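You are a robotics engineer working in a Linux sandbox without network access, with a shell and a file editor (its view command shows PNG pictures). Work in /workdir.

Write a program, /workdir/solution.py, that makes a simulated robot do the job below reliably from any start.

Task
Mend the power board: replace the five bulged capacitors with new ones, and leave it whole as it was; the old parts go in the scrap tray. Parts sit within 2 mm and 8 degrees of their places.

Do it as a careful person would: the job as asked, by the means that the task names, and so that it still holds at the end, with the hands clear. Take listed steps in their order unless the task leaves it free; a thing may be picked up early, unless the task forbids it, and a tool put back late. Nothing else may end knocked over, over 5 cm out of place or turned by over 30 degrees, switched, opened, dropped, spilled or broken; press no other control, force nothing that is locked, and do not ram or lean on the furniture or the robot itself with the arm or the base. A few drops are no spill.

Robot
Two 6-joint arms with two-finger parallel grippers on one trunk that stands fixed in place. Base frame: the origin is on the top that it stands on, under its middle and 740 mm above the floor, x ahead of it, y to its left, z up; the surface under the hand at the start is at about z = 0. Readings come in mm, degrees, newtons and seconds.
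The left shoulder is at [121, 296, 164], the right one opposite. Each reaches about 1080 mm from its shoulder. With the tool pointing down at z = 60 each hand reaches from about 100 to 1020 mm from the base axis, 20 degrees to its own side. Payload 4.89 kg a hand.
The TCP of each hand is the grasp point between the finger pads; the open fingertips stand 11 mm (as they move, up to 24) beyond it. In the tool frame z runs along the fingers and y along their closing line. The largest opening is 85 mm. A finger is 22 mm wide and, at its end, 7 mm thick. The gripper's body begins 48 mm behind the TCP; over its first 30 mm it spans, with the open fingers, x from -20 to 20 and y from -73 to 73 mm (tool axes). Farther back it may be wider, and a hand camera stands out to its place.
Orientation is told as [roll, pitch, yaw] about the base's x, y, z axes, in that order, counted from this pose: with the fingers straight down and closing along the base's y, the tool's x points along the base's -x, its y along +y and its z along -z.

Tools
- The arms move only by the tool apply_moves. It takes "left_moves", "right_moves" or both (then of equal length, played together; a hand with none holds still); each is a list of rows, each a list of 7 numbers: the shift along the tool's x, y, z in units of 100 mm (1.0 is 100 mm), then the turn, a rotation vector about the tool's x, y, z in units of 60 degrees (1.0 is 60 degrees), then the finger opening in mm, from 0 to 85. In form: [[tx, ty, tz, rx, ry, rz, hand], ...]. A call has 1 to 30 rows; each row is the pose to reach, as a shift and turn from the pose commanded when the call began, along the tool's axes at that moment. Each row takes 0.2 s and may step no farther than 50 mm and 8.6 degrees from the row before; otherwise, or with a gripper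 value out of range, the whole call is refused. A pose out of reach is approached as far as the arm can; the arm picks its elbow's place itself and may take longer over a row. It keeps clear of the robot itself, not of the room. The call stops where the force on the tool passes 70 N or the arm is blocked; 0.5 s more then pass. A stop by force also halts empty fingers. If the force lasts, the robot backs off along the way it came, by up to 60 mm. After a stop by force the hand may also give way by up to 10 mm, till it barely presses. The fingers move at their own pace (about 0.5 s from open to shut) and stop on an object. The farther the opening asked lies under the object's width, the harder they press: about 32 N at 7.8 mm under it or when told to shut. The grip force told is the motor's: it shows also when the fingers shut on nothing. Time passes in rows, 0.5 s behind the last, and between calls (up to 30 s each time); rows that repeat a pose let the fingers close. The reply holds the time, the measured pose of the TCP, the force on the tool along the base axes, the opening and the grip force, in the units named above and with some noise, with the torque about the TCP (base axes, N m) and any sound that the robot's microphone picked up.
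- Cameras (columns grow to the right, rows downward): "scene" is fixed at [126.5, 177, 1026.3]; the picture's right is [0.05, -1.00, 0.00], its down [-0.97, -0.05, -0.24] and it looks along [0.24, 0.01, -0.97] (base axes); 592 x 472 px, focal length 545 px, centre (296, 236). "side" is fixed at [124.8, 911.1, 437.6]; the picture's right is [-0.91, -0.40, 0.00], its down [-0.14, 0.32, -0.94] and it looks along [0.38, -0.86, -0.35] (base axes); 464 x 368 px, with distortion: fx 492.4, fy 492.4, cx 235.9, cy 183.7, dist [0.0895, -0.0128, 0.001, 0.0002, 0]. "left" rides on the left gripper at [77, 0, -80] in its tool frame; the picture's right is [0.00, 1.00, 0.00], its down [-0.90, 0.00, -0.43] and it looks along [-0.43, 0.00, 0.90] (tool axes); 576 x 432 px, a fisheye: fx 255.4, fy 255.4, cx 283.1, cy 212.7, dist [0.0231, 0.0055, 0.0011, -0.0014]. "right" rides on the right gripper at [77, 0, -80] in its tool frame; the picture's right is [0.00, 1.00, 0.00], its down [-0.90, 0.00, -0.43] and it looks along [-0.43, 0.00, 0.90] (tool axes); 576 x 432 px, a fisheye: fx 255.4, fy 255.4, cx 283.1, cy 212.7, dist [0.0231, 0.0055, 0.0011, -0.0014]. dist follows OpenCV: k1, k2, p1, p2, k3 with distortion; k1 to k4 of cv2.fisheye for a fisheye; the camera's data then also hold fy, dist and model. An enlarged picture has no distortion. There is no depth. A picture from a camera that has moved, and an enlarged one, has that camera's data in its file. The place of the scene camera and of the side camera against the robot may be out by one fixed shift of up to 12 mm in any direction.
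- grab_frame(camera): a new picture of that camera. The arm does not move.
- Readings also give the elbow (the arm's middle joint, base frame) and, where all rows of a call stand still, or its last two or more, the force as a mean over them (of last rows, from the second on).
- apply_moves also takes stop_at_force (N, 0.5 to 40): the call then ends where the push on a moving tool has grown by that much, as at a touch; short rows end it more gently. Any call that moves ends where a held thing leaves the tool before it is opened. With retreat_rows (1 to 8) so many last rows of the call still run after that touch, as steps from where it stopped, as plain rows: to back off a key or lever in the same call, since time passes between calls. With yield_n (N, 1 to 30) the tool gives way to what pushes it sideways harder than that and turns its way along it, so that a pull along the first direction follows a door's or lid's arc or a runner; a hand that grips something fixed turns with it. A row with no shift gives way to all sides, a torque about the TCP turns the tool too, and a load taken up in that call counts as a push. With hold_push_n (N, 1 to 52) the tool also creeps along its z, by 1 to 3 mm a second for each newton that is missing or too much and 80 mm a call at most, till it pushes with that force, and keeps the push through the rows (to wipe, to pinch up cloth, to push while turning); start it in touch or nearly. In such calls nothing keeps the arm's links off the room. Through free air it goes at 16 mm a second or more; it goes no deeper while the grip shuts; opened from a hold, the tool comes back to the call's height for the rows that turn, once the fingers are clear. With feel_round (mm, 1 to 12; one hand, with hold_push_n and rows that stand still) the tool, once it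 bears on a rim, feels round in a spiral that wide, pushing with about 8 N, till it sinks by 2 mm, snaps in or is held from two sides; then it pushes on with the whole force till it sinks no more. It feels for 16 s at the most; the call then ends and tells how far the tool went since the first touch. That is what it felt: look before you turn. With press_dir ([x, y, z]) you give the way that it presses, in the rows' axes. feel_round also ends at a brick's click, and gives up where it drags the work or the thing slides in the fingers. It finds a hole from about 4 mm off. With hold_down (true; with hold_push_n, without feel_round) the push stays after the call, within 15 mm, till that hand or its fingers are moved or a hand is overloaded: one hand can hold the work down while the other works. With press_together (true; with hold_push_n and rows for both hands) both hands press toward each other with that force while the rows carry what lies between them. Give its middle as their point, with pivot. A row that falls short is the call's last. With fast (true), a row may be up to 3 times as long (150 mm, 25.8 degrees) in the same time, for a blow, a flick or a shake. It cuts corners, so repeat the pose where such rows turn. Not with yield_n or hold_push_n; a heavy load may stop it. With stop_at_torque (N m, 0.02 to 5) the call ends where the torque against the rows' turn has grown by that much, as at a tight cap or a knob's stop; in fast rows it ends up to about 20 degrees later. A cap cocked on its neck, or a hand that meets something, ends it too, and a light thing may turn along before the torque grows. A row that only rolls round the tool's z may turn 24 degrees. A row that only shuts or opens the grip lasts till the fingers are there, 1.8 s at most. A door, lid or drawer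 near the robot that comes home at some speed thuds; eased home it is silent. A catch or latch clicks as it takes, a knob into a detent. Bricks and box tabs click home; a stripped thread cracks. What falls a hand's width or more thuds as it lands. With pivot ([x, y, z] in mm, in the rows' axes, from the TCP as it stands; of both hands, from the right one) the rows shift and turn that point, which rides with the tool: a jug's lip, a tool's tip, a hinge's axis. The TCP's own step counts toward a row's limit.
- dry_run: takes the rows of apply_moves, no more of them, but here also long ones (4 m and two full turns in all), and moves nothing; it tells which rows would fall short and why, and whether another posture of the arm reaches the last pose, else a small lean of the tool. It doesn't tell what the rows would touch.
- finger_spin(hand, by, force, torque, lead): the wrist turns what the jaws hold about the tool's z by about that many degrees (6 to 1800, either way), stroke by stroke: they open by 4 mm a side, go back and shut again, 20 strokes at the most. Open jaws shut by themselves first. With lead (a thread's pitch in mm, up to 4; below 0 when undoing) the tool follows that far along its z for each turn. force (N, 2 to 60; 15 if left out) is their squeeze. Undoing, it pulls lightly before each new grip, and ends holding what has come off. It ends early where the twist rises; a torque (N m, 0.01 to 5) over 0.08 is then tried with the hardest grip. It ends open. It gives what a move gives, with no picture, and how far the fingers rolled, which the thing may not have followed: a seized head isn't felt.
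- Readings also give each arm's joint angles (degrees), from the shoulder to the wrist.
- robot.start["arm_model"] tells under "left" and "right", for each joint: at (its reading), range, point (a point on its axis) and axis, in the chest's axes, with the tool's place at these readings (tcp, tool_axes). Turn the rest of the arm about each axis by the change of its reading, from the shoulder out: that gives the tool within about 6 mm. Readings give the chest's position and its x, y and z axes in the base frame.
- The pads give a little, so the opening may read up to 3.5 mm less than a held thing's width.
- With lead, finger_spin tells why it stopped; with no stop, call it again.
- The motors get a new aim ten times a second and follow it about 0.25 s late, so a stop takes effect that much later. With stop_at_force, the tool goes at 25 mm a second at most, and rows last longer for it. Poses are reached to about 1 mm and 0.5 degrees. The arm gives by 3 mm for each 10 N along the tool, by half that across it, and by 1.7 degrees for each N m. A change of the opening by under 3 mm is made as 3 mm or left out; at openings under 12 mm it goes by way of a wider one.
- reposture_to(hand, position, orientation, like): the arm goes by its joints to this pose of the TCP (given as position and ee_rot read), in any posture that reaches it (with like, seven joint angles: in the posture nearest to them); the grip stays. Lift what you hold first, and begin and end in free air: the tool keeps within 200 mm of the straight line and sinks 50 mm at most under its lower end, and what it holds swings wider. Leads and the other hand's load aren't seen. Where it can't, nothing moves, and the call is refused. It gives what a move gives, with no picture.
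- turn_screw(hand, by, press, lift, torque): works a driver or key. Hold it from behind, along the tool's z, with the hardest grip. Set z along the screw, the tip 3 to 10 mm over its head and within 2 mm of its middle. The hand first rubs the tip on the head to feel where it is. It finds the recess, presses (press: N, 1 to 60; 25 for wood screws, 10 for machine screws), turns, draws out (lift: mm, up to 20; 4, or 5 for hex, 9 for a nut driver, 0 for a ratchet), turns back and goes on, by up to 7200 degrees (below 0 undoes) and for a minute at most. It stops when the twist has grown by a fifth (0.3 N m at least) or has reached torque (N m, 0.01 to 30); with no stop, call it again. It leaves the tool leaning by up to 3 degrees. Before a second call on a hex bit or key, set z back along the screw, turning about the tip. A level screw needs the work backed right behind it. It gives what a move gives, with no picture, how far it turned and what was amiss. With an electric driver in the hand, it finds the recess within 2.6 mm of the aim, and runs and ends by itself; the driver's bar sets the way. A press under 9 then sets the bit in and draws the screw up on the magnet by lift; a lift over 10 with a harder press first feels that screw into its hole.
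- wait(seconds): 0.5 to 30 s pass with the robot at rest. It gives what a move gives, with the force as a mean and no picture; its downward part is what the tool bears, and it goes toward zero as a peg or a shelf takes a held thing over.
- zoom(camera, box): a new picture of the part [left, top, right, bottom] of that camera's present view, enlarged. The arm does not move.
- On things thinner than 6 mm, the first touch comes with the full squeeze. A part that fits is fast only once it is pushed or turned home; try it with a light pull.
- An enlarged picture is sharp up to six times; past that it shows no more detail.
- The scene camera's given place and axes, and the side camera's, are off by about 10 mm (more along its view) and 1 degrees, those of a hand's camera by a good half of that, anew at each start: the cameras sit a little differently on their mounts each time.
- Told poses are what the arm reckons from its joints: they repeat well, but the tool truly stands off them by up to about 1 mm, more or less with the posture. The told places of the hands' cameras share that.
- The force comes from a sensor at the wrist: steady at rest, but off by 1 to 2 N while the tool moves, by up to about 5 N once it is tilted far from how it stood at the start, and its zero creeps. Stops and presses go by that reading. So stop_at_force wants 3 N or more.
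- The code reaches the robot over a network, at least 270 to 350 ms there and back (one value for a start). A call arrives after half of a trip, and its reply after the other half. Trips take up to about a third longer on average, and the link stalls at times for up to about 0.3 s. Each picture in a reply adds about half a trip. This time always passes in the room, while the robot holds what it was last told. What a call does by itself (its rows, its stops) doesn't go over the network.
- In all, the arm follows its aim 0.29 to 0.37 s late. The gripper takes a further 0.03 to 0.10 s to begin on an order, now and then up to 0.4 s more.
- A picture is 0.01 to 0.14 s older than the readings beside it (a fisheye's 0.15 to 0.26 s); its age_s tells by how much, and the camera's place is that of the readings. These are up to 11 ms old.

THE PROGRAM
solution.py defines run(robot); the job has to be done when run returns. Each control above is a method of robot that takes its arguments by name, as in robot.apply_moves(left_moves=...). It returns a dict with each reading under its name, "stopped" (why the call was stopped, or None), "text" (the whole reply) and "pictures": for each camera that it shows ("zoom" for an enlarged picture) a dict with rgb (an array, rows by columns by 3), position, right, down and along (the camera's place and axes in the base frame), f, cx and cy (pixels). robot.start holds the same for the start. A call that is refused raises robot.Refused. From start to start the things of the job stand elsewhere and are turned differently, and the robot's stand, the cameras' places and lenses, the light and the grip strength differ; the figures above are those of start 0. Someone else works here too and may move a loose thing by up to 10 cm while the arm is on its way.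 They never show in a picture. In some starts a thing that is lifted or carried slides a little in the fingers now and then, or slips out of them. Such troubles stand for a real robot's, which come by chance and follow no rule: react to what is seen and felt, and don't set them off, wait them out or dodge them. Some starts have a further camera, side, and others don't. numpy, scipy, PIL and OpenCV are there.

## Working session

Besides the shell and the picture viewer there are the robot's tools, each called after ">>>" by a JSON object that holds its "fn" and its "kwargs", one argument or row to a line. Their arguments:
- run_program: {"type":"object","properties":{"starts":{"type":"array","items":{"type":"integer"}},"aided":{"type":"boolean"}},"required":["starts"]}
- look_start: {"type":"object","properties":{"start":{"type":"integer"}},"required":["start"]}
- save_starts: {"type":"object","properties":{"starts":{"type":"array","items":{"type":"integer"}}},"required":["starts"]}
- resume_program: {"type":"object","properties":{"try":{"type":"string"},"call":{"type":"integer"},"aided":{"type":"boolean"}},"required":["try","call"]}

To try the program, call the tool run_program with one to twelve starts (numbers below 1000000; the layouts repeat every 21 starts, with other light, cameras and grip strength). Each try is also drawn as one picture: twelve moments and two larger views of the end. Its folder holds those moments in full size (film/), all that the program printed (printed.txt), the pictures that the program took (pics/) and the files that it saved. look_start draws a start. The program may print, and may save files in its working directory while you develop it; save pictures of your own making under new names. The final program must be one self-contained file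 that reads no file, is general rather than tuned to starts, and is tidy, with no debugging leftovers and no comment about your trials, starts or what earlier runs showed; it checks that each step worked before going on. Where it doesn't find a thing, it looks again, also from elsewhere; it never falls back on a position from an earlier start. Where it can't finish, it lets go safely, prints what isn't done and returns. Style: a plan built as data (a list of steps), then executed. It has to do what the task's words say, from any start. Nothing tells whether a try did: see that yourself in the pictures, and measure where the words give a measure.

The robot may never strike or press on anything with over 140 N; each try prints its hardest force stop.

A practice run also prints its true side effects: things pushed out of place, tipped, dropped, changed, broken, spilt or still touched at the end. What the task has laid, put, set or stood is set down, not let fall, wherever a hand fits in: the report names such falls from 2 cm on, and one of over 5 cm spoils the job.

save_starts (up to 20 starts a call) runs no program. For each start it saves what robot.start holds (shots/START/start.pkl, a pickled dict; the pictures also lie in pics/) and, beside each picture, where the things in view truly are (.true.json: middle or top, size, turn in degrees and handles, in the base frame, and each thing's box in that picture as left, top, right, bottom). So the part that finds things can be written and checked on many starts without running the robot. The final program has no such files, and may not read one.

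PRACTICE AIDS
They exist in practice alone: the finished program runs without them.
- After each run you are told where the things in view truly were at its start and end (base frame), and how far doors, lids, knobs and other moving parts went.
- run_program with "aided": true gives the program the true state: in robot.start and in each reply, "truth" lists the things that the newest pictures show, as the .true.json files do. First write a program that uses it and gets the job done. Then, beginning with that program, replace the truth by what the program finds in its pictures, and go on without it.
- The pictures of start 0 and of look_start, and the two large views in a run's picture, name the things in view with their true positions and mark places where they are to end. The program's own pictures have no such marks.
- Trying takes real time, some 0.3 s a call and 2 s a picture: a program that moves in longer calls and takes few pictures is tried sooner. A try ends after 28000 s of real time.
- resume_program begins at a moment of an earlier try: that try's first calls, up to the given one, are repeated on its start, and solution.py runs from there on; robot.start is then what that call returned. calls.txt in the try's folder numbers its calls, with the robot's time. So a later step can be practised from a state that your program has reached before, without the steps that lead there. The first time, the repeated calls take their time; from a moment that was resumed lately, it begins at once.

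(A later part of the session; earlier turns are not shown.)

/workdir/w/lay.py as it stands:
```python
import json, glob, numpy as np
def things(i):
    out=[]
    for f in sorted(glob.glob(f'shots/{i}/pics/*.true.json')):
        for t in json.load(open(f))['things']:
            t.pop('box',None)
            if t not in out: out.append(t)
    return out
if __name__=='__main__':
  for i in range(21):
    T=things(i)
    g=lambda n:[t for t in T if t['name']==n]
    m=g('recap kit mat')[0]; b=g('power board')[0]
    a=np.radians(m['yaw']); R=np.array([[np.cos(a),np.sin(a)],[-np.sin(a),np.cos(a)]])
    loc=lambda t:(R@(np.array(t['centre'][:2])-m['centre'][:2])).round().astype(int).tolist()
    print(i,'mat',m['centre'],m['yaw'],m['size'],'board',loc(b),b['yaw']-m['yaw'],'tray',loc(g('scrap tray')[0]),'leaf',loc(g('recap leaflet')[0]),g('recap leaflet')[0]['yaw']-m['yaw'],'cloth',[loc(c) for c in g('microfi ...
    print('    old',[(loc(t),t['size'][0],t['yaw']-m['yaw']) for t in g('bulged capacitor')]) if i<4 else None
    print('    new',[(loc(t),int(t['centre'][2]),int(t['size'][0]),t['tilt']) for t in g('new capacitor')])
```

```bash
cd /workdir; sed -i "s/m=g('recap kit mat')\[0\]; b=g('power board')\[0\]/m=b=g('power board')[0]/" w/lay.py; python3 w/lay.py
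```

```text
0 mat [350.0, 36.0, 37.0] -90.0 [240.0, 148.0, 66.0] board [0, 0] 0.0 tray [222, 0] leaf [-8, 287] -1.0 cloth [[-476, -15]] set()
    old [([-22, 32], 29.0, 0.0), ([-22, -28], 29.0, 0.0), ([38, 40], 22.0, 0.0), ([38, -8], 22.0, 0.0), ([84, -38], 22.0, 0.0)]
    new [([-104, 159], 15, 29, 90), ([-225, 106], 19, 29, 90), ([-295, 84], 15, 22, 90), ([-334, -50], 11, 22, 90), ([-340, 15], 11, 22, 90)]
1 mat [350.0, -14.0, 37.0] -90.0 [240.0, 148.0, 66.0] board [0, 0] 0.0 tray [222, 0] leaf [-16, 284] -2.0 cloth [[-476, -15]] set()
    old [([-22, 32], 29.0, 0.0), ([-22, -28], 29.0, 0.0), ([38, 40], 22.0, 0.0), ([38, -8], 22.0, 0.0), ([84, -38], 22.0, 0.0)]
    new [([-169, 164], 15, 29, 90), ([-304, 132], 19, 29, 90), ([-204, 69], 18, 22, 67), ([-221, -91], 15, 22, 90), ([-261, -3], 24, 22, 0)]
2 mat [350.0, -64.0, 37.0] -90.0 [240.0, 148.0, 66.0] board [0, 0] 0.0 tray [222, 0] leaf [95, 261] 1.0 cloth [[-476, -15]] set()
    old [([-22, 32], 29.0, 0.0), ([-22, -28], 29.0, 0.0), ([38, 40], 22.0, 0.0), ([38, -8], 22.0, 0.0), ([84, -38], 22.0, 0.0)]
    new [([-50, 141], 19, 29, 91), ([-154, -85], 19, 29, 90), ([-288, 123], 15, 22, 90), ([-307, -29], 15, 22, 90), ([-317, 12], 15, 22, 90)]
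3 mat [350.0, -14.0, 37.0] -90.0 [240.0, 148.0, 66.0] board [0, 0] 0.0 tray [222, 0] leaf [14, 275] 1.0 cloth [[-476, -15]] set()
    old [([-22, 32], 29.0, 0.0), ([-22, -28], 29.0, 0.0), ([38, 40], 22.0, 0.0), ([38, -8], 22.0, 0.0), ([84, -38], 22.0, 0.0)]
    new [([9, 163], 15, 29, 90), ([-216, -62], 22, 29, 76), ([-135, -91], 15, 22, 90), ([-257, -112], 15, 22, 90), ([-296, -55], 15, 22, 90)]
4 mat [300.0, 86.0, 37.0] -90.0 [240.0, 148.0, 66.0] board [0, 0] 0.0 tray [222, 0] leaf [32, 263] -1.0 cloth [[-476, -15]] set()
    new [([71, 99], 19, 29, 90), ([-154, -149], 23, 29, 9), ([-212, 41], 15, 22, 90), ([-296, -1], 15, 22, 90), ([-356, -21], 11, 22, 90)]
5 mat [350.0, 86.0, 37.0] -90.0 [240.0, 148.0, 66.0] board [0, 0] 0.0 tray [222, 0] leaf [41, 277] -2.0 cloth [[-476, -15]] set()
    new [([-161, 112], 19, 29, 90), ([-137, -99], 19, 29, 90), ([-222, 159], 11, 22, 90), ([-345, -115], 11, 22, 90), ([-258, -86], 20, 22, 49)]
6 mat [350.0, -14.0, 37.0] -90.0 [240.0, 148.0, 66.0] board [0, 0] 0.0 tray [222, 0] leaf [58, 283] -2.0 cloth [[-476, -15]] set()
    new [([-52, 159], 15, 29, 90), ([-156, -71], 19, 29, 90), ([-287, 152], 13, 22, 98), ([-287, -13], 15, 22, 90), ([-220, -73], 15, 22, 90)]
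7 mat [350.0, 36.0, 37.0] -90.0 [240.0, 148.0, 66.0] board [0, 0] 0.0 tray [222, 0] leaf [96, 269] -1.0 cloth [[-476, -15]] set()
    new [([-152, 104], 19, 29, 90), ([-166, -163], 15, 29, 90), ([-338, 59], 11, 22, 90), ([-289, -91], 15, 22, 90), ([-315, -26], 15, 22, 90)]
8 mat [300.0, 86.0, 37.0] -90.0 [240.0, 148.0, 66.0] board [0, 0] 0.0 tray [222, 0] leaf [15, 273] 0.0 cloth [[-476, -15]] set()
    new [([-150, 127], 19, 29, 90), ([-325, 98], 23, 29, 6), ([-179, -165], 11, 22, 90), ([-368, -68], 11, 22, 90), ([-212, -114], 15, 22, 90)]
9 mat [350.0, 36.0, 37.0] -90.0 [240.0, 148.0, 66.0] board [0, 0] 0.0 tray [222, 0] leaf [-24, 289] 0.0 cloth [[-476, -15]] set()
    new [([-106, 102], 19, 29, 90), ([-285, -171], 15, 29, 90), ([-160, -160], 11, 22, 90), ([-284, -132], 15, 22, 90), ([-262, -40], 22, 22, 90)]
10 mat [350.0, -14.0, 37.0] -90.0 [240.0, 148.0, 66.0] board [0, 0] 0.0 tray [222, 0] leaf [-24, 289] 0.0 cloth [[-476, -15]] set()
    new [([-234, 159], 15, 29, 90), ([-294, 161], 15, 29, 90), ([-306, -124], 15, 22, 90), ([-214, -25], 15, 22, 90), ([-273, -34], 20, 22, 29)]
11 mat [350.0, 36.0, 37.0] -90.0 [240.0, 148.0, 66.0] board [0, 0] 0.0 tray [222, 0] leaf [18, 272] -4.0 cloth [[-476, -15]] set()
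    new [([-62, 153], 17, 29, 96), ([-171, -72], 19, 29, 90), ([-298, 116], 15, 22, 90), ([-280, -124], 15, 22, 90), ([-354, -44], 11, 22, 90)]
12 mat [350.0, -64.0, 37.0] -90.0 [240.0, 148.0, 66.0] board [0, 0] 0.0 tray [222, 0] leaf [0, 275] 0.0 cloth [[-476, -15]] set()
    new [([45, 160], 15, 29, 90), ([-166, -57], 25, 29, 22), ([-308, 54], 15, 22, 90), ([-359, -110], 11, 22, 90), ([-316, -123], 15, 22, 91)]
13 mat [300.0, 36.0, 37.0] -90.0 [240.0, 148.0, 66.0] board [0, 0] 0.0 tray [222, 0] leaf [-70, 262] -1.0 cloth [[-476, -15]] set()
    new [([-175, 55], 28, 29, 0), ([-242, -109], 19, 29, 90), ([-357, 59], 11, 22, 90), ([-345, -94], 11, 22, 90), ([-275, 1], 20, 22, 46)]
14 mat [350.0, -14.0, 37.0] -90.0 [240.0, 148.0, 66.0] board [0, 0] 0.0 tray [222, 0] leaf [5, 284] 0.0 cloth [[-476, -15]] set()
    new [([-207, 24], 19, 29, 90), ([-344, -36], 15, 29, 90), ([-266, 166], 11, 22, 90), ([-342, -66], 11, 22, 90), ([-228, -104], 15, 22, 90)]
15 mat [300.0, 86.0, 37.0] -90.0 [240.0, 148.0, 66.0] board [0, 0] 0.0 tray [222, 0] leaf [-11, 276] 1.0 cloth [[-476, -15]] set()
    new [([-60, 162], 22, 29, 55), ([-302, 55], 19, 29, 90), ([-271, 121], 15, 22, 90), ([-347, -110], 11, 22, 90), ([-234, -15], 22, 22, 90)]
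16 mat [350.0, -114.0, 37.0] -90.0 [240.0, 148.0, 66.0] board [0, 0] 0.0 tray [222, 0] leaf [-95, 270] 1.0 cloth [] set()
    new [([-233, 65], 26, 29, 90), ([-306, 76], 19, 29, 90), ([-222, -103], 15, 22, 90), ([-252, -93], 18, 22, 73), ([-219, -54], 15, 22, 90)]
17 mat [350.0, -64.0, 37.0] -90.0 [240.0, 148.0, 66.0] board [0, 0] 0.0 tray [222, 0] leaf [-65, 273] -1.0 cloth [[-476, -15]] set()
    new [([-212, 114], 19, 29, 90), ([-348, 69], 15, 29, 90), ([-256, -152], 11, 22, 90), ([-200, 8], 15, 22, 90), ([-343, -67], 11, 22, 90)]
18 mat [350.0, 36.0, 37.0] -90.0 [240.0, 148.0, 66.0] board [0, 0] 0.0 tray [222, 0] leaf [31, 264] -3.0 cloth [[-476, -15]] set()
    new [([-216, 30], 19, 29, 90), ([77, -126], 19, 29, 90), ([-295, 14], 15, 22, 90), ([-374, -59], 11, 22, 90), ([-351, 26], 11, 22, 90)]
19 mat [350.0, -14.0, 37.0] -90.0 [240.0, 148.0, 66.0] board [0, 0] 0.0 tray [222, 0] leaf [35, 272] -3.0 cloth [] set()
    new [([-214, 48], 19, 29, 90), ([-172, -85], 19, 29, 90), ([-249, 163], 11, 22, 90), ([-204, -127], 15, 22, 90), ([-256, -101], 15, 22, 90)]
20 mat [350.0, 86.0, 37.0] -90.0 [240.0, 148.0, 66.0] board [0, 0] 0.0 tray [222, 0] leaf [-19, 265] 1.0 cloth [[-476, -15]] set()
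    new [([-175, 113], 19, 29, 90), ([-298, 90], 19, 29, 90), ([-187, -99], 15, 22, 90), ([-298, -99], 15, 22, 90), ([-361, -61], 11, 22, 90)]
```

>>> {"fn": "look_start", "kwargs": {
  "start": 13
}}

```text
clock: 0.0
left_position: [566.1, 525.8, 317.1]
left_ee_rot: [0.0, 0.1, 0.0]
left_force: [0.0, 0.0, 0.0]
left_torque: [0.0, 0.0, 0.0]
left_gripper_width: 85.2
left_gripper_force: 0.0
left_joint angles: [-26.8, 1.2, 0.0, 93.1, 94.2, 90.0, -26.8]
left_elbow: [71.1, 417.8, 589.1]
right_position: [560.0, -30.9, 323.2]
right_ee_rot: [0.0, 0.0, 0.0]
right_force: [0.0, 0.0, 0.0]
right_torque: [0.0, 0.0, 0.0]
right_gripper_width: 85.2
right_gripper_force: 0.2
right_joint angles: [25.7, 17.4, 0.0, 73.2, 90.6, 90.0, 25.7]
right_elbow: [172.1, -358.9, 569.9]
chest position: [-0.0, -0.0, 164.1]
chest axes: [[1.0, 0.0, 0.0], [0.0, 1.0, 0.0], [0.0, 0.0, 1.0]]
pictures: runs/003_start13/pics/000_scene.png, runs/003_start13/pics/000_right.png, runs/003_start13/pics/000_left.png, runs/003_start13/pics/000_side.png
```

View /workdir/runs/003_start13/pics/000_side.png

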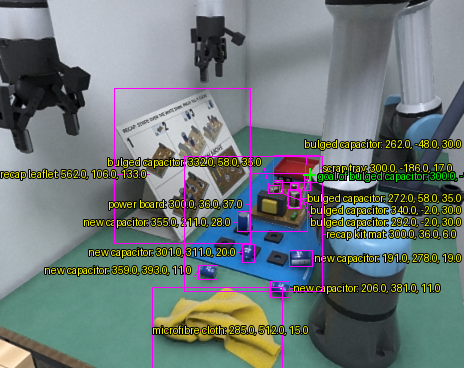

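```bash
cd /workdir; cat > w/lib0.py <<'E'
import numpy as np, cv2, pickle
from scipy.spatial.transform import Rotation as Rot
R0=np.diag([-1.,1.,-1.])
def rot(axis,deg):
    a=np.asarray(axis,float); return Rot.from_rotvec(a/np.linalg.norm(a)*np.radians(deg)).as_matrix()
def down(yaw=0): return rot([0,0,1],yaw)@R0
def read_pose(r,h):
    return np.array(r[h+'_position'],float), Rot.from_euler('xyz',r[h+'_ee_rot'],degrees=True).as_matrix()@R0
class Rig:
    def __init__(s,robot):
        s.robot=robot; s.last=robot.start
        s.cmd={h:read_pose(s.last,h) for h in('left','right')}
        s.w={h:min(85,s.last[h+'_gripper_width']) for h in('left','right')}
        s.n=0
    def rows(s,h,way,step=45,turn=8):
        p0,Rr=s.cmd[h]; p,R=p0,Rr; out=[]
        for q,Q,w in way:
            q=np.array(q,float); rv=Rot.from_matrix(R.T@Q).as_rotvec()
            n=max(1,int(np.ceil(max(np.linalg.norm(q-p)/step,np.degrees(np.linalg.norm(rv))/turn))))
            for i in range(1,n+1):
                out.append((p+(q-p)*i/n,R@Rot.from_rotvec(rv*i/n).as_matrix(),w))
            p,R=q,Q
        return out
    def go(s,h,p=None,R=None,w=None,step=45,turn=8,hold=0,**kw):
        p=s.cmd[h][0] if p is None else p; R=s.cmd[h][1] if R is None else R; w=s.w[h] if w is None else w
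        L=s.rows(h,[(p,R,w)],step,turn); L+=[L[-1]]*hold
        while L:
            c,L=L[:30],L[30:]
            p0,Rr=s.cmd[h]
            rows=[[*(Rr.T@(q-p0)/100),*(np.degrees(Rot.from_matrix(Rr.T@Q).as_rotvec())/60),ww] for q,Q,ww in c]
            r=s.robot.apply_moves(**{h+'_moves':[[float(x) for x in row] for row in rows]},**kw); s.last=r
            s.cmd[h]=c[-1][:2]; s.w[h]=w
            if r['stopped']:
                print('STOP',r['stopped']); s.cmd[h]=read_pose(r,h); break
        return r
    def show(s,h,tag=''):
        r=s.last; print(tag,r['clock'],r[h+'_position'],r[h+'_ee_rot'],'F',r[h+'_force'],'T',r[h+'_torque'],'w',r[h+'_gripper_width'],r[h+'_gripper_force'],'J',r[h+'_joint angles'],'cmd',s.cmd[h][0].round(1))
    def save(s,r,name):
        pickle.dump(r,open(f'{s.n:03d}_{name}.pkl','wb')); s.n+=1
def project(c,P):
    P=np.asarray(P,float)-c['position']; x,y,z=P@c['right'],P@c['down'],P@c['along']
    if c.get('model')=='fisheye':
        r=np.hypot(x,y)+1e-12; t=np.arctan2(r,z); k=c['dist']; td=t*(1+k[0]*t**2+k[1]*t**4+k[2]*t**6+k[3]*t**8)
        return np.stack([c['cx']+c['f']*td*x/r,c['cy']+c.get('fy',c['f'])*td*y/r],-1)
    return np.stack([c['cx']+c['f']*x/z,c['cy']+c.get('fy',c['f'])*y/z],-1)
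E
cat > w/e1.py <<'E'
def run(robot):
    g=Rig(robot)
    def zoomat(h,c,P,k,name):
        u,v=project(c,P); a,b=288/k,216/k
        r=robot.zoom(camera=h,box=[int(u-a),int(v-b),int(u+a),int(v+b)]); g.save(r,name); return r
    r=robot.zoom(camera='scene',box=[262,0,532,180]); print(r['text']); print({k:v for k,v in r.items() if k not in('text','pictures','truth')}); print({k:(v if k!='rgb' else v.shape) for k,v in r['pictures']['zoom'].items()})
    r=g.go('right',[400,-250,300]); print(r['text']); print(r.keys(), r['pictures'].keys())
    r=robot.zoom(camera='scene',box=[262,0,532,180])
    r=robot.zoom(camera='scene',box=[380,95,500,175])
    r=g.go('right',[390,36,150]); g.show('right')
    r=robot.grab_frame(camera='right'); c=r['pictures']['right']; g.save(r,'board'); print(r['text'])
    r=zoomat('right',c,[350,36,15],1.8,'boardz'); print(r['text']);print({k:(v if k!='rgb' else v.shape) for k,v in r['pictures']['zoom'].items()})
    zoomat('right',c,[322,58,35],6,'old')
    zoomat('right',c,[312,-48,30],6,'old')
    g.go('right',[400,-250,300])
    g.go('left',[390,330,110])
    r=robot.grab_frame(camera='left'); c=r['pictures']['left']; g.save(r,'new')
    for t in robot.start['truth']:
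        if t['name']=='new capacitor':
            try: zoomat('left',c,t['centre'],5,'newz')
            except robot.Refused as e: print(e)
    zoomat('left',c,[350,296,10],5,'holder')
    print(robot.start['truth'])
E
cat w/lib0.py w/e1.py > solution.py
```

```text
(no output)
```

>>> {"fn": "run_program", "kwargs": {
  "starts": [0],
  "aided": true
}}

```text
start 0: the program ran to its end; ended at 16 s after 18 calls; force stops 0; side effects: none; picture: runs/004_start0/film.png
truly, at the start (base frame, mm): new capacitor middle [509.0, 140.0, 15.0], turned 70.0 degrees; new capacitor middle [456.0, 261.0, 19.0], turned -14.0 degrees; new capacitor middle [434.0, 331.0, 15.0], turned 39.0 degrees; new capacitor middle [300.0, 370.0, 11.0], turned -112.0 degrees; new capacitor middle [365.0, 376.0, 11.0], turned -41.0 degrees; bulged capacitor middle [382.0, 58.0, 35.0], turned -90.0 degrees; bulged capacitor middle [322.0, 58.0, 35.0], turned -90.0 degrees; bulged capacitor middle [390.0, -2.0, 30.0], turned -90.0 degrees; bulged capacitor middle [342.0, -2.0, 30.0], turned -90.0 degrees; bulged capacitor middle [312.0, -48.0, 30.0], turned -90.0 degrees; scrap top [350.0, -186.0, 8.0], turned -90.0 degrees; recap leaflet middle [637.0, 44.0, 133.0], turned -91.0 degrees; power board middle [350.0, 36.0, 37.0], turned -90.0 degrees; recap kit mat middle [350.0, 36.0, 6.0], turned -90.0 degrees; microfibre cloth middle [335.0, 512.0, 15.0], its own corners [[419.0, 480.0, 9.0], [357.0, 535.0, 1.0], [215.0, 560.0, 1.0], [357.0, 409.0, 1.0]], 26% lying open; scrap tray middle [350.0, -186.0, 17.0], turned -90.0 degrees
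truly, at the end (base frame, mm): new capacitor middle [509.0, 140.0, 15.0], turned 70.0 degrees; new capacitor middle [456.0, 261.0, 19.0], turned -14.0 degrees; new capacitor middle [434.0, 331.0, 15.0], turned 39.0 degrees; new capacitor middle [300.0, 370.0, 11.0], turned -112.0 degrees; new capacitor middle [365.0, 376.0, 11.0], turned -41.0 degrees; bulged capacitor middle [382.0, 58.0, 35.0], turned -90.0 degrees; bulged capacitor middle [322.0, 58.0, 35.0], turned -90.0 degrees; bulged capacitor middle [390.0, -2.0, 30.0], turned -90.0 degrees; bulged capacitor middle [342.0, -2.0, 30.0], turned -90.0 degrees; bulged capacitor middle [312.0, -48.0, 30.0], turned -90.0 degrees; scrap top [350.0, -186.0, 8.0], turned -90.0 degrees; microfibre cloth middle [335.0, 512.0, 15.0], its own corners [[419.0, 480.0, 9.0], [357.0, 535.0, 1.0], [215.0, 560.0, 1.0], [357.0, 409.0, 1.0]], 26% lying open; power board middle [350.0, 36.0, 37.0], turned -90.0 degrees; scrap tray middle [350.0, -186.0, 17.0], turned -90.0 degrees; recap kit mat middle [350.0, 36.0, 6.0], turned -90.0 degrees; recap leaflet middle [637.0, 44.0, 133.0], turned -91.0 degrees
0.0025,  0.4288]), 'along': array([ 4.288e-01, -2.000e-04, -9.034e-01]), 'f': 320.0, 'cx': 288.1, 'cy': 423.8, 'age_s': 0.168, 'rgb': (576, 576, 3)}
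[{'name': 'new capacitor', 'centre': [509.0, 140.0, 15.0], 'size': [29.0, 29.0, 46.0], 'yaw': 70.0, 'tilt': 90, 'foot_top_z': [0.0, 29.0]}, {'name': 'new capacitor', 'centre': [456.0, 261.0, 19.0], 'size': [29.0, 29.0, 46.0], 'yaw': -14.0, 'tilt': 90, 'foot_top_z': [4.0, 33.0]}, {'name': 'new capacitor', 'centre': [434.0, 331.0, 15.0], 'size': [22.0, 22.0, 36.0], 'yaw': 39.0, 'tilt': 90, 'foot_top_z': [4.0, 26.0]}, {'name': 'new capacitor', 'centre': [300.0, 370.0, 11.0], 'size': [22.0, 22.0, 36.0], 'yaw': -112.0, 'tilt': 90, 'foot_top_z': [0.0, 22.0]}, {'name': 'new capacitor', 'centre': [365.0, 376.0, 11.0], 'size': [22.0, 22.0, 36.0], 'yaw': -41.0, 'tilt': 90, 'foot_top_z': [-2.0, 24.0]}, {'name': 'bulged capacitor', 'centre': [382.0, 58.0, 35.0], 'size': [29.0, 29.0, 46.0], 'yaw': -90.0, 'tilt': 0, 'foot_top_z': [13.0, 58.0]}, {'name': 'bulged capacitor', 'centre': [322.0, 58.0, 35.0], 'size': [29.0, 29.0, 46.0], 'yaw': -90.0, 'tilt': 0, 'foot_top_z': [13.0, 58.0]}, {'name': 'bulged capacitor', 'centre': [390.0, -2.0, 30.0], 'size': [22.0, 22.0, 36.0], 'yaw': -90.0, 'tilt': 0, 'foot_top_z': [13.0, 48.0]}, {'name': 'bulged capacitor', 'centre': [342.0, -2.0, 30.0], 'size': [22.0, 22.0, 36.0], 'yaw': -90.0, 'tilt': 0, 'foot_top_z': [13.0, 48.0]}, {'name': 'bulged capacitor', 'centre': [312.0, -48.0, 30.0], 'size': [22.0, 22.0, 36.0], 'yaw': -90.0, 'tilt': 0, 'foot_top_z': [13.0, 48.0]}, {'name': 'scrap', 'top': [350.0, -186.0, 8.0], 'size': [134.0, 184.0], 'yaw': -90.0}, {'name': 'recap leaflet', 'centre': [637.0, 44.0, 133.0], 'size': [420.0, 193.0, 265.0], 'yaw': -91.0, 'tilt': 0, 'foot_top_z': [0.0, 265.0]}, {'name': 'power board', 'centre': [350.0, 36.0, 37.0], 'size': [240.0, 148.0, 66.0], 'yaw': -90.0, 'tilt': 0, 'foot_top_z': [4.0, 70.0]}, {'name': 'recap kit mat',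 'centre': [350.0, 36.0, 6.0], 'size': [640.0, 280.0, 11.0], 'yaw': -90.0, 'tilt': 0, 'foot_top_z': [0.0, 11.0]}, {'name': 'microfibre cloth', 'centre': [335.0, 512.0, 15.0], 'corners': [[209.0, 502.0, 1.0], [357.0, 409.0, 1.0], [425.0, 556.0, 7.0], [215.0, 560.0, 1.0]], 'top_z': 50.0, 'own_corners': [[419.0, 480.0, 9.0], [357.0, 535.0, 1.0], [215.0, 560.0, 1.0], [357.0, 409.0, 1.0]], 'lies_open': 0.26}, {'name': 'scrap tray', 'centre': [350.0, -186.0, 17.0], 'size': [140.0, 190.0, 25.0], 'yaw': -90.0, 'tilt': 0, 'foot_top_z': [4.0, 29.0]}]
```

```bash
cd /workdir; ls -R runs/004_start0 | head -70; cut -c1-700 runs/004_start0/printed.txt | head -70; cat runs/004_start0/calls.txt | cut -c1-200
```

```text
runs/004_start0:
000_board.pkl
001_boardz.pkl
002_old.pkl
003_old.pkl
004_new.pkl
005_newz.pkl
006_newz.pkl
007_newz.pkl
008_newz.pkl
009_newz.pkl
010_holder.pkl
calls.txt
film
film.png
pics
printed.txt
solution.py

runs/004_start0/film:
00_0s.png
01_0s.png
02_6s.png
03_6s.png
04_6s.png
05_6s.png
06_13s.png
07_13s.png
08_13s.png
09_13s.png
10_16s.png
11_16s.png

runs/004_start0/pics:
000_left.json
000_left.png
000_right.json
000_right.png
000_scene.json
000_scene.png
000_side.json
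000_side.png
001_zoom.json
001_zoom.png
003_zoom.json
003_zoom.png
004_zoom.json
004_zoom.png
007_right.json
007_right.png
008_zoom.json
008_zoom.png
009_zoom.json
009_zoom.png
010_zoom.json
010_zoom.png
014_left.json
014_left.png
015_zoom.json
015_zoom.png
016_zoom.json
016_zoom.png
017_zoom.json
017_zoom.png
018_zoom.json
018_zoom.png
019_zoom.json
019_zoom.png
020_zoom.json
020_zoom.png
2.19 times; it has an f, cx and cy of its own
{'stopped': None, '2.19 times; it has an f, cx and cy of its own': ''}
{'position': array([ 126.5,  177. , 1026.3]), 'right': array([ 0.0486, -0.9988,  0.    ]), 'down': array([-0.97  , -0.0472, -0.2383]), 'along': array([ 0.238 ,  0.0116, -0.9712]), 'f': 1194.5, 'cx': 74.5, 'cy': 517.5, 'age_s': 0.08, 'rgb': (472, 592, 3)}
clock: 2.5
left_position: [479.3, 477.3, 352.0]
left_ee_rot: [-0.1, 0.0, 0.0]
left_force: [0.3, -0.1, 0.2]
left_torque: [0.01, 0.04, 0.0]
left_gripper_width: 85.0
left_gripper_force: 0.2
left_joint angles: [-26.3, -12.3, 0.0, 100.1, 87.8, 90.0, -26.3]
left_elbow: [-18.0, 374.0, 579.0]
right_position: [399.7, -250.2, 300.4]
right_ee_rot: [0.4, -0.2, -0.1]
right_force: [-0.6, 0.4, 0.1]
right_torque: [-0.09, -0.06, -0.01]
right_gripper_width: 85.0
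right_gripper_force: 0.0
right_joint angles: [5.7, -18.8, 0.0, 112.4, 93.7, 89.7, 5.7]
right_elbow: [-77.0, -426.9, 566.1]
right joints allow a turn about the tool's z of: [170.0, -180.0]
chest position: [0.1, 0.1, 164.1]
chest axes: [[1.0, -0.0001, 0.0], [0.0001, 1.0, 0.0], [0.0, 0.0, 1.0]]
dict_keys(['stopped', 'text', 'clock', 'left_position', 'left_ee_rot', 'left_force', 'left_torque', 'left_gripper_width', 'left_gripper_force', 'left_joint angles', 'left_elbow', 'right_position', 'right_ee_rot', 'right_force', 'right_torque', 'right_gripper_width', 'right_gripper_force', 'right_joint angles', 'right_elbow', "right joints allow a turn about the tool's z of", 'chest position', 'chest axes', 'truth', 'pictures']) dict_keys([])
 5.9 [389.4, 35.9, 149.8] [-0.2, 0.1, 0.0] F [-0.4, 0.5, 0.3] T [-0.08, -0.07, 0.01] w 85.0 0.0 J [40.4, 13.8, 0.0, 104.3, 117.9, 90.1, 40.5] cmd [390.  36. 150.]
taken
1.25 times; it has an f, cx and cy of its own
{'position': array([313.3,  35.4, 230.1]), 'right': array([0.0023, 1.    , 0.001 ]), 'down': array([ 0.9034, -0.0025,  0.4288]), 'along': array([ 4.288e-01, -2.000e-04, -9.034e-01]), 'f': 320.0, 'cx': 288.1, 'cy': 423.8, 'age_s': 0.168, 'rgb': (576, 576, 3)}
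[{'name': 'new capacitor', 'centre': [509.0, 140.0, 15.0], 'size': [29.0, 29.0, 46.0], 'yaw': 70.0, 'tilt': 90, 'foot_top_z': [0.0, 29.0]}, {'name': 'new capacitor', 'centre': [456.0, 261.0, 19.0], 'size': [29.0, 29.0, 46.0], 'yaw': -14.0, 'tilt': 90, 'foot_top_z': [4.0, 33.0]}, {'name': 'new capacitor', 'centre': [434.0, 331.0, 15.0], 'size': [22.0, 22.0, 36.0], 'yaw': 39.0, 'tilt': 90, 'foot_top_z': [4.0, 26.0]}, {'name': 'new capacitor', 'centre': [300.0, 370.0, 11.0], 'size': [22.0, 22.0, 36.0], 'yaw': -112.0, 'tilt': 90, 'foot_top_z': [0.0, 22.0]}, {'name': 'new capacitor', 'centre': [365.0, 376.0, 11.0], 'size': [22.0, 22.0, 36.0], 'yaw': -41.0, 'tilt': 90, 'foot_top_z': [-2.0, 24.0]},
1 0.2 s zoom
2 2.5 s apply_moves
3 2.8 s zoom
4 3.2 s zoom
5 5.9 s apply_moves
6 6.2 s grab_frame
7 6.6 s zoom
8 7.1 s zoom
9 7.5 s zoom
10 10.2 s apply_moves
11 12.5 s apply_moves
12 12.8 s grab_frame
13 13.3 s zoom
14 13.8 s zoom
15 14.2 s zoom
16 14.7 s zoom
17 15.2 s zoom
18 15.6 s zoom
```

```bash
cd /workdir; cat > w/tile.py <<'E'
import sys, numpy as np, cv2, os
def tile(files,out,cols=3,size=None):
    ims=[]
    for f in files:
        im=cv2.imread(f) if isinstance(f,str) else f
        if size: 
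            k=size/max(im.shape[:2]); im=cv2.resize(im,None,fx=k,fy=k,interpolation=cv2.INTER_AREA)
        im=np.ascontiguousarray(im)
        if isinstance(f,str): cv2.putText(im,os.path.basename(f)[:-4],(4,14),0,0.5,(0,255,255),1)
        ims.append(im)
    H=max(i.shape[0] for i in ims); W=max(i.shape[1] for i in ims)
    cols=min(cols,len(ims)); rows=-(-len(ims)//cols)
    c=np.zeros((rows*H,cols*W,3),np.uint8)
    for k,im in enumerate(ims):
        c[k//cols*H:k//cols*H+im.shape[0],k%cols*W:k%cols*W+im.shape[1]]=im
    cv2.imwrite(out,c)
if __name__=='__main__':
    tile(sys.argv[3:],'w/t.png',int(sys.argv[1]),int(sys.argv[2]) or None)
E
P=runs/004_start0/pics; python3 w/tile.py 3 0 $P/003_zoom.png $P/004_zoom.png $P/007_right.png $P/008_zoom.png $P/009_zoom.png $P/010_zoom.png; cp w/t.png w/t1.png;  python3 w/tile.py 3 0 $P/01[5-9]_zoom.png $P/020_zoom.png; cat $P/009_zoom.json $P/016_zoom.json
```

```text
{"position": [313.3, 35.4, 230.1], "right": [0.0023, 1.0, 0.0009], "down": [0.9034, -0.0025, 0.4289], "along": [0.4289, -0.0003, -0.9034], "f": 1355.4, "cx": 105.8, "cy": 881.5, "age_s": 0.195}{"position": [311.6, 329.8, 189.9], "right": [0.0014, 1.0, -0.0006], "down": [0.9031, -0.0011, 0.4294], "along": [0.4294, -0.0011, -0.9031], "f": 1069.5, "cx": 660.5, "cy": -17.0, "age_s": 0.2}
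```

View /workdir/w/t1.png

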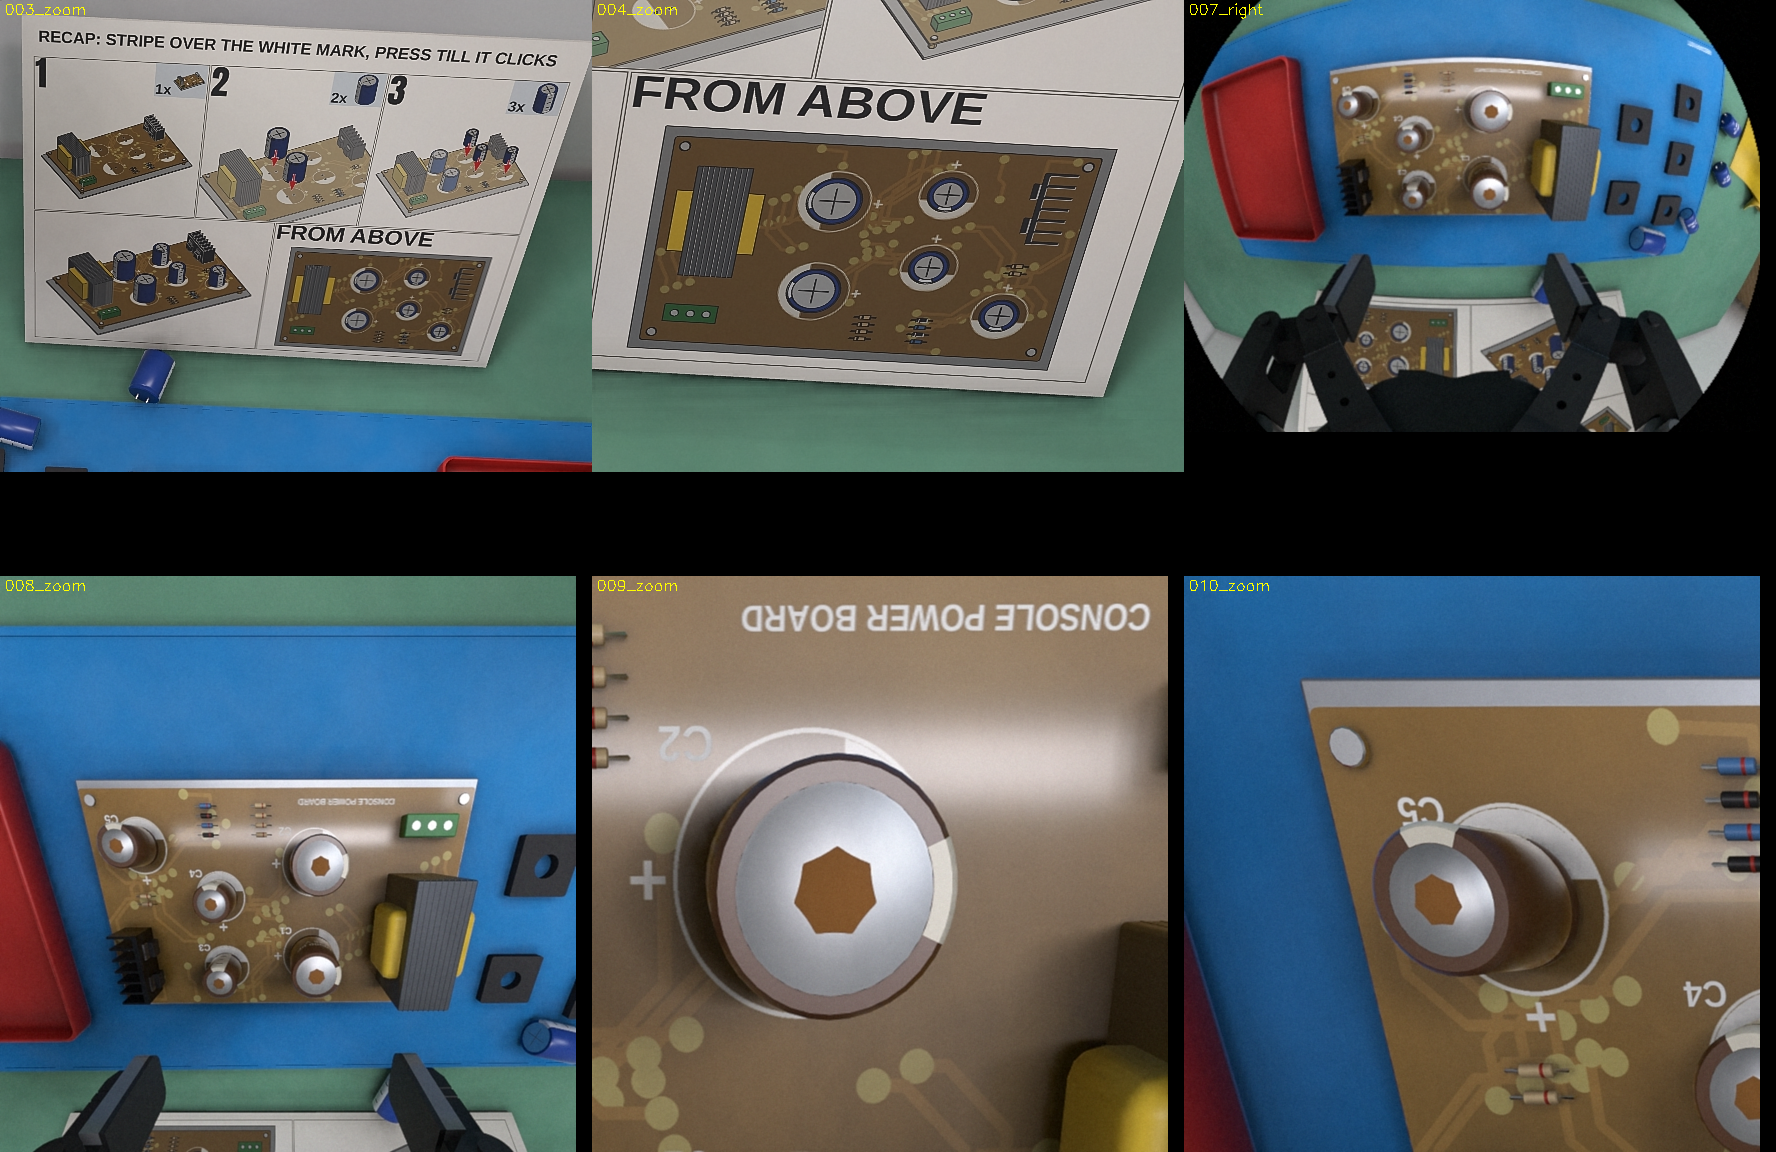

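View /workdir/w/t.png

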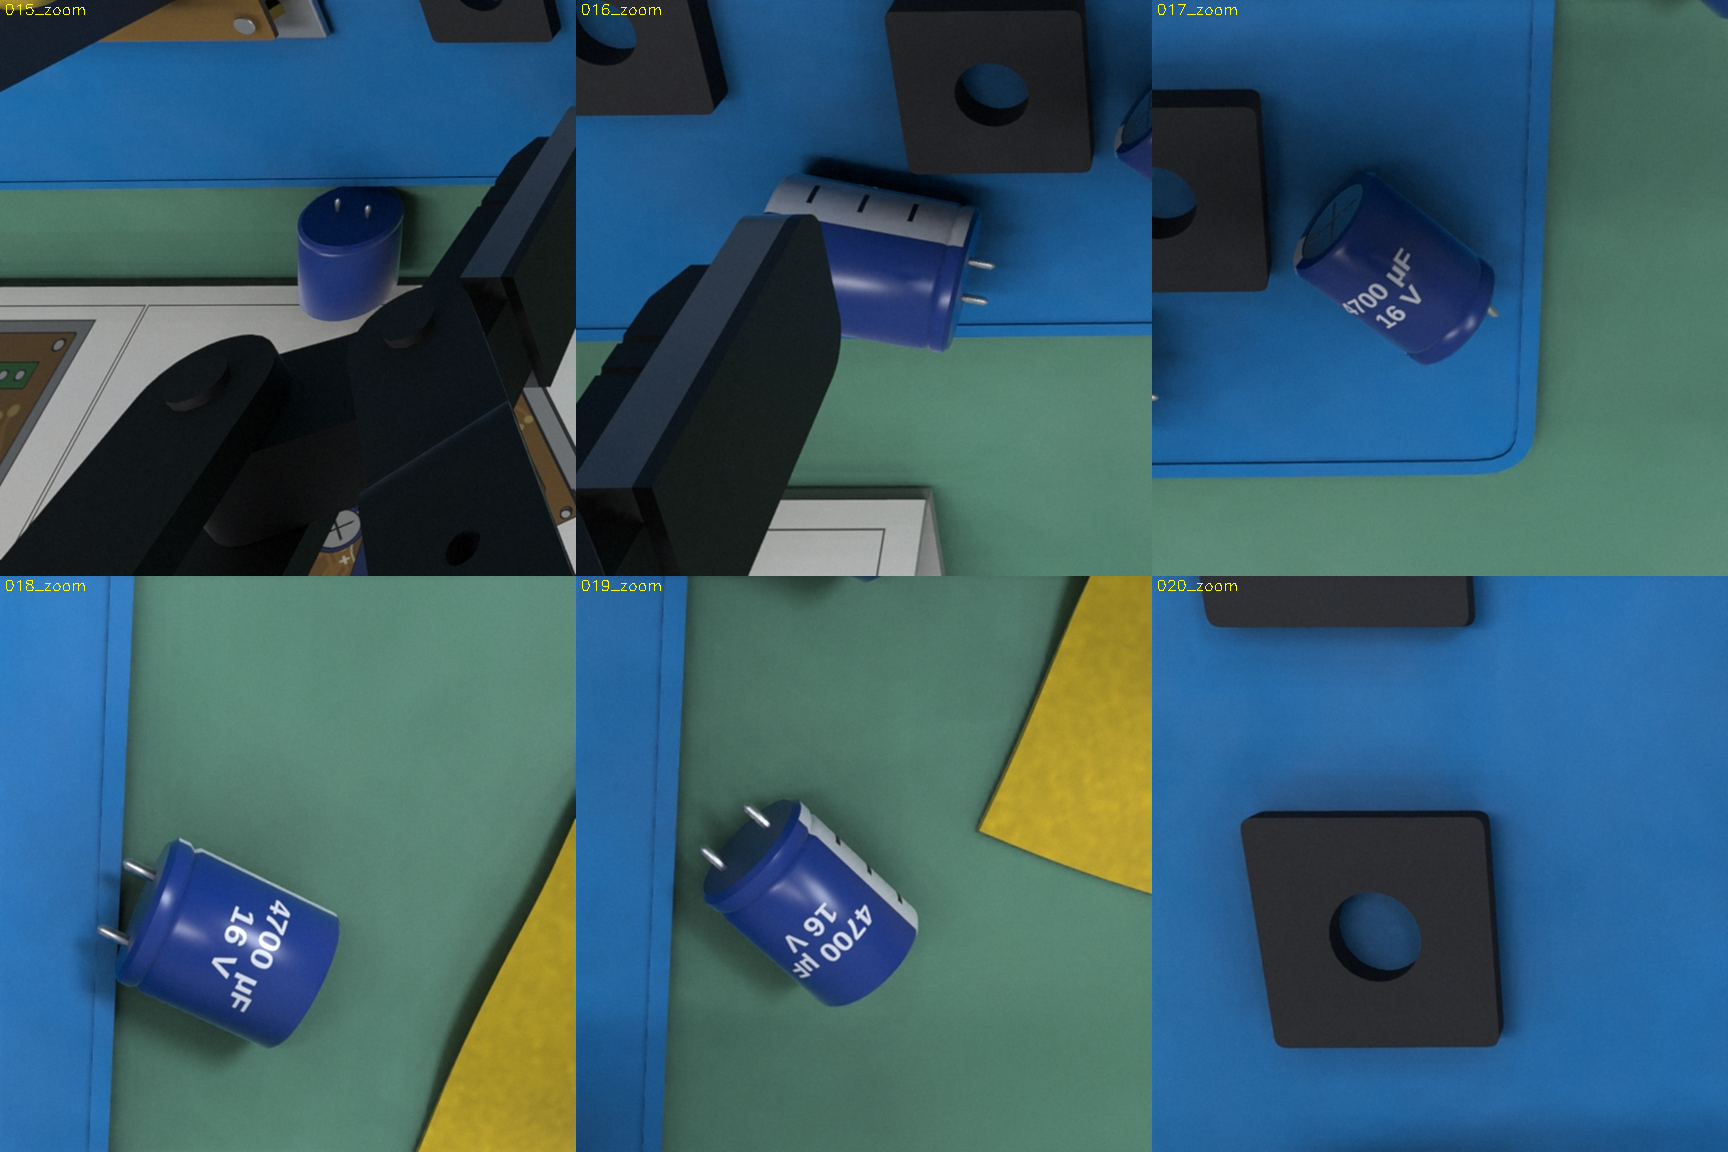

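```bash
cd /workdir; cat > w/e2.py <<'E'
def run(robot):
    g=Rig(robot); h='right'
    def zoomat(h,c,P,k,name):
        u,v=project(c,P); a,b=216/k,216/k
        r=robot.zoom(camera=h,box=[int(u-a),int(v-b),int(u+a),int(v+b)]); g.save(r,name); return r
    def tr(names=('power board','bulged capacitor')):
        print('   ',[(t['centre'],t['yaw'],t['tilt']) for t in g.last['truth'] if t['name'] in names])
    g.go(h,[400,-43,300]); g.show(h)
    g.go(h,[322,58,130],w=44); g.show(h)
    for i in range(3):
        g.go(h); g.show(h,'still')
    for d in [0.3,0.6,0.9,1.2,0.9,0.6,0.3,0,5,0]:
        g.go(h,[322+d,58,130]); g.show(h,'d')
    g.go(h,[322,58,61],step=20); g.show(h)
    r=robot.grab_frame(camera=h); c=r['pictures'][h]; g.save(r,'pre')
    zoomat(h,c,[322,58,45],2.5,'prez')
    g.go(h,w=0,hold=2); g.show(h,'shut'); print(g.last['text'])
    zoomat(h,c,[322,58,45],2.5,'gripz')
    r=robot.zoom(camera='side',box=[250,120,370,260])
    for z in [62,63,64,65,66,67,68,70,72,75]:
        g.go(h,[322,58,z],hold=2); g.show(h,'pull'); tr()
        if 'sound' in g.last['text'] or 'click' in g.last['text']: print(g.last['text'])
    g.go(h,[322,58,130]); g.show(h,'up'); tr()
    r=robot.grab_frame(camera=h); c=r['pictures'][h]; g.save(r,'up')
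    zoomat(h,c,[322,58,19],5,'socket')
    zoomat(h,c,[322,58,115],2.5,'held')
    r=robot.zoom(camera='side',box=[250,60,380,260])
    print(robot.dry_run(right_moves=[[0,4.5,0.9,0,0,0,0]])['text'])
    print(robot.dry_run(right_moves=[[0,2,0,0,0,0,0]]))
    print(robot.dry_run(left_moves=[[2.9,-1,3,0,0,0,85]])['text'])
E
cat w/lib0.py w/e2.py > solution.py
```

```text
(no output)
```

>>> {"fn": "run_program", "kwargs": {
  "starts": [0],
  "aided": true
}}

```text
start 0: the program ran to its end; ended at 44 s after 39 calls; force stops 0; side effects: rc old1 is still touched; picture: runs/005_start0/film.png
truly, at the start (base frame, mm): new capacitor middle [509.0, 140.0, 15.0], turned 70.0 degrees; new capacitor middle [456.0, 261.0, 19.0], turned -14.0 degrees; new capacitor middle [434.0, 331.0, 15.0], turned 39.0 degrees; new capacitor middle [300.0, 370.0, 11.0], turned -112.0 degrees; new capacitor middle [365.0, 376.0, 11.0], turned -41.0 degrees; bulged capacitor middle [382.0, 58.0, 35.0], turned -90.0 degrees; bulged capacitor middle [322.0, 58.0, 35.0], turned -90.0 degrees; bulged capacitor middle [390.0, -2.0, 30.0], turned -90.0 degrees; bulged capacitor middle [342.0, -2.0, 30.0], turned -90.0 degrees; bulged capacitor middle [312.0, -48.0, 30.0], turned -90.0 degrees; scrap top [350.0, -186.0, 8.0], turned -90.0 degrees; recap leaflet middle [637.0, 44.0, 133.0], turned -91.0 degrees; power board middle [350.0, 36.0, 37.0], turned -90.0 degrees; recap kit mat middle [350.0, 36.0, 6.0], turned -90.0 degrees; microfibre cloth middle [335.0, 512.0, 15.0], its own corners [[419.0, 480.0, 9.0], [357.0, 535.0, 1.0], [215.0, 560.0, 1.0], [357.0, 409.0, 1.0]], 26% lying open; scrap tray middle [350.0, -186.0, 17.0], turned -90.0 degrees
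truly, at the end (base frame, mm): new capacitor middle [509.0, 140.0, 15.0], turned 70.0 degrees; new capacitor middle [456.0, 261.0, 19.0], turned -14.0 degrees; new capacitor middle [434.0, 331.0, 15.0], turned 38.0 degrees; new capacitor middle [300.0, 370.0, 11.0], turned -112.0 degrees; new capacitor middle [365.0, 376.0, 11.0], turned -41.0 degrees; bulged capacitor middle [382.0, 58.0, 35.0], turned -90.0 degrees; bulged capacitor middle [322.0, 58.0, 104.0], turned -90.0 degrees; bulged capacitor middle [390.0, -2.0, 30.0], turned -90.0 degrees; bulged capacitor middle [342.0, -2.0, 30.0], turned -90.0 degrees; bulged capacitor middle [312.0, -48.0, 30.0], turned -90.0 degrees; scrap top [350.0, -186.0, 8.0], turned -90.0 degrees; power board middle [350.0, 36.0, 37.0], turned -90.0 degrees; recap kit mat middle [350.0, 36.0, 6.0], turned -90.0 degrees; scrap tray middle [350.0, -186.0, 17.0], turned -90.0 degrees; recap leaflet middle [637.0, 44.0, 133.0], turned -91.0 degrees; microfibre cloth middle [335.0, 512.0, 15.0], its own corners [[419.0, 480.0, 9.0], [357.0, 535.0, 1.0], [215.0, 560.0, 1.0], [357.0, 409.0, 1.0]], 26% lying open
e': [509.0, 140.0, 15.0], 'size': [29.0, 29.0, 46.0], 'yaw': 70.0, 'tilt': 90, 'foot_top_z': [0.0, 29.0]}, {'name': 'new capacitor', 'centre': [456.0, 261.0, 19.0], 'size': [29.0, 29.0, 46.0], 'yaw': -14.0, 'tilt': 90, 'foot_top_z': [4.0, 33.0]}, {'name': 'new capacitor', 'centre': [434.0, 331.0, 15.0], 'size': [22.0, 22.0, 36.0], 'yaw': 38.0, 'tilt': 90, 'foot_top_z': [4.0, 26.0]}, {'name': 'new capacitor', 'centre': [300.0, 370.0, 11.0], 'size': [22.0, 22.0, 36.0], 'yaw': -112.0, 'tilt': 90, 'foot_top_z': [0.0, 22.0]}, {'name': 'new capacitor', 'centre': [365.0, 376.0, 11.0], 'size': [22.0, 22.0, 36.0], 'yaw': -41.0, 'tilt':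 90, 'foot_top_z': [-2.0, 24.0]}, {'name': 'bulged capacitor', 'centre': [382.0, 58.0, 35.0], 'size': [29.0, 29.0, 46.0], 'yaw': -90.0, 'tilt': 0, 'foot_top_z': [13.0, 58.0]}, {'name': 'bulged capacitor', 'centre': [322.0, 58.0, 104.0], 'size': [29.0, 29.0, 46.0], 'yaw': -90.0, 'tilt': 0, 'foot_top_z': [82.0, 127.0]}, {'name': 'bulged capacitor', 'centre': [390.0, -2.0, 30.0], 'size': [22.0, 22.0, 36.0], 'yaw': -90.0, 'tilt': 0, 'foot_top_z': [13.0, 48.0]}, {'name': 'bulged capacitor', 'centre': [342.0, -2.0, 30.0], 'size': [22.0, 22.0, 36.0], 'yaw': -90.0, 'tilt': 0, 'foot_top_z': [13.0, 48.0]}, {'name': 'bulged capacitor', 'centre': [312.0, -48.0, 30.0], 'size': [22.0, 22.0, 36.0], 'yaw': -90.0, 'tilt': 0, 'foot_top_z': [13.0, 48.0]}, {'name': 'scrap', 'top': [350.0, -186.0, 8.0], 'size': [134.0, 184.0], 'yaw': -90.0}, {'name': 'power board', 'centre': [350.0, 36.0, 37.0], 'size': [240.0, 148.0, 66.0], 'yaw': -90.0, 'tilt': 0, 'foot_top_z': [4.0, 70.0]}, {'name': 'recap kit mat', 'centre': [350.0, 36.0, 6.0], 'size': [640.0, 280.0, 11.0], 'yaw': -90.0, 'tilt': 0, 'foot_top_z': [0.0, 11.0]}, {'name': 'scrap tray', 'centre': [350.0, -186.0, 17.0], 'size': [140.0, 190.0, 25.0], 'yaw': -90.0, 'tilt': 0, 'foot_top_z': [4.0, 29.0]}, {'name': 'recap leaflet', 'centre': [637.0, 44.0, 133.0], 'size': [420.0, 193.0, 265.0], 'yaw': -91.0, 'tilt': 0, 'foot_top_z': [0.0, 265.0]}, {'name': 'microfibre cloth', 'centre': [335.0, 512.0, 15.0], 'corners': [[209.0, 502.0, 1.0], [357.0, 409.0, 1.0], [425.0, 556.0, 7.0], [215.0, 560.0, 1.0]], 'top_z': 50.0, 'own_corners': [[419.0, 480.0, 9.0], [357.0, 535.0, 1.0], [215.0, 560.0, 1.0], [357.0, 409.0, 1.0]], 'lies_open': 0.26}], 'pictures': {}}
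left hand would fall short: row 1 (row 1: the arm would meet the robot's body; short by 94.0 mm and 0.0 degrees; no clear posture reaches the last pose from here)
```

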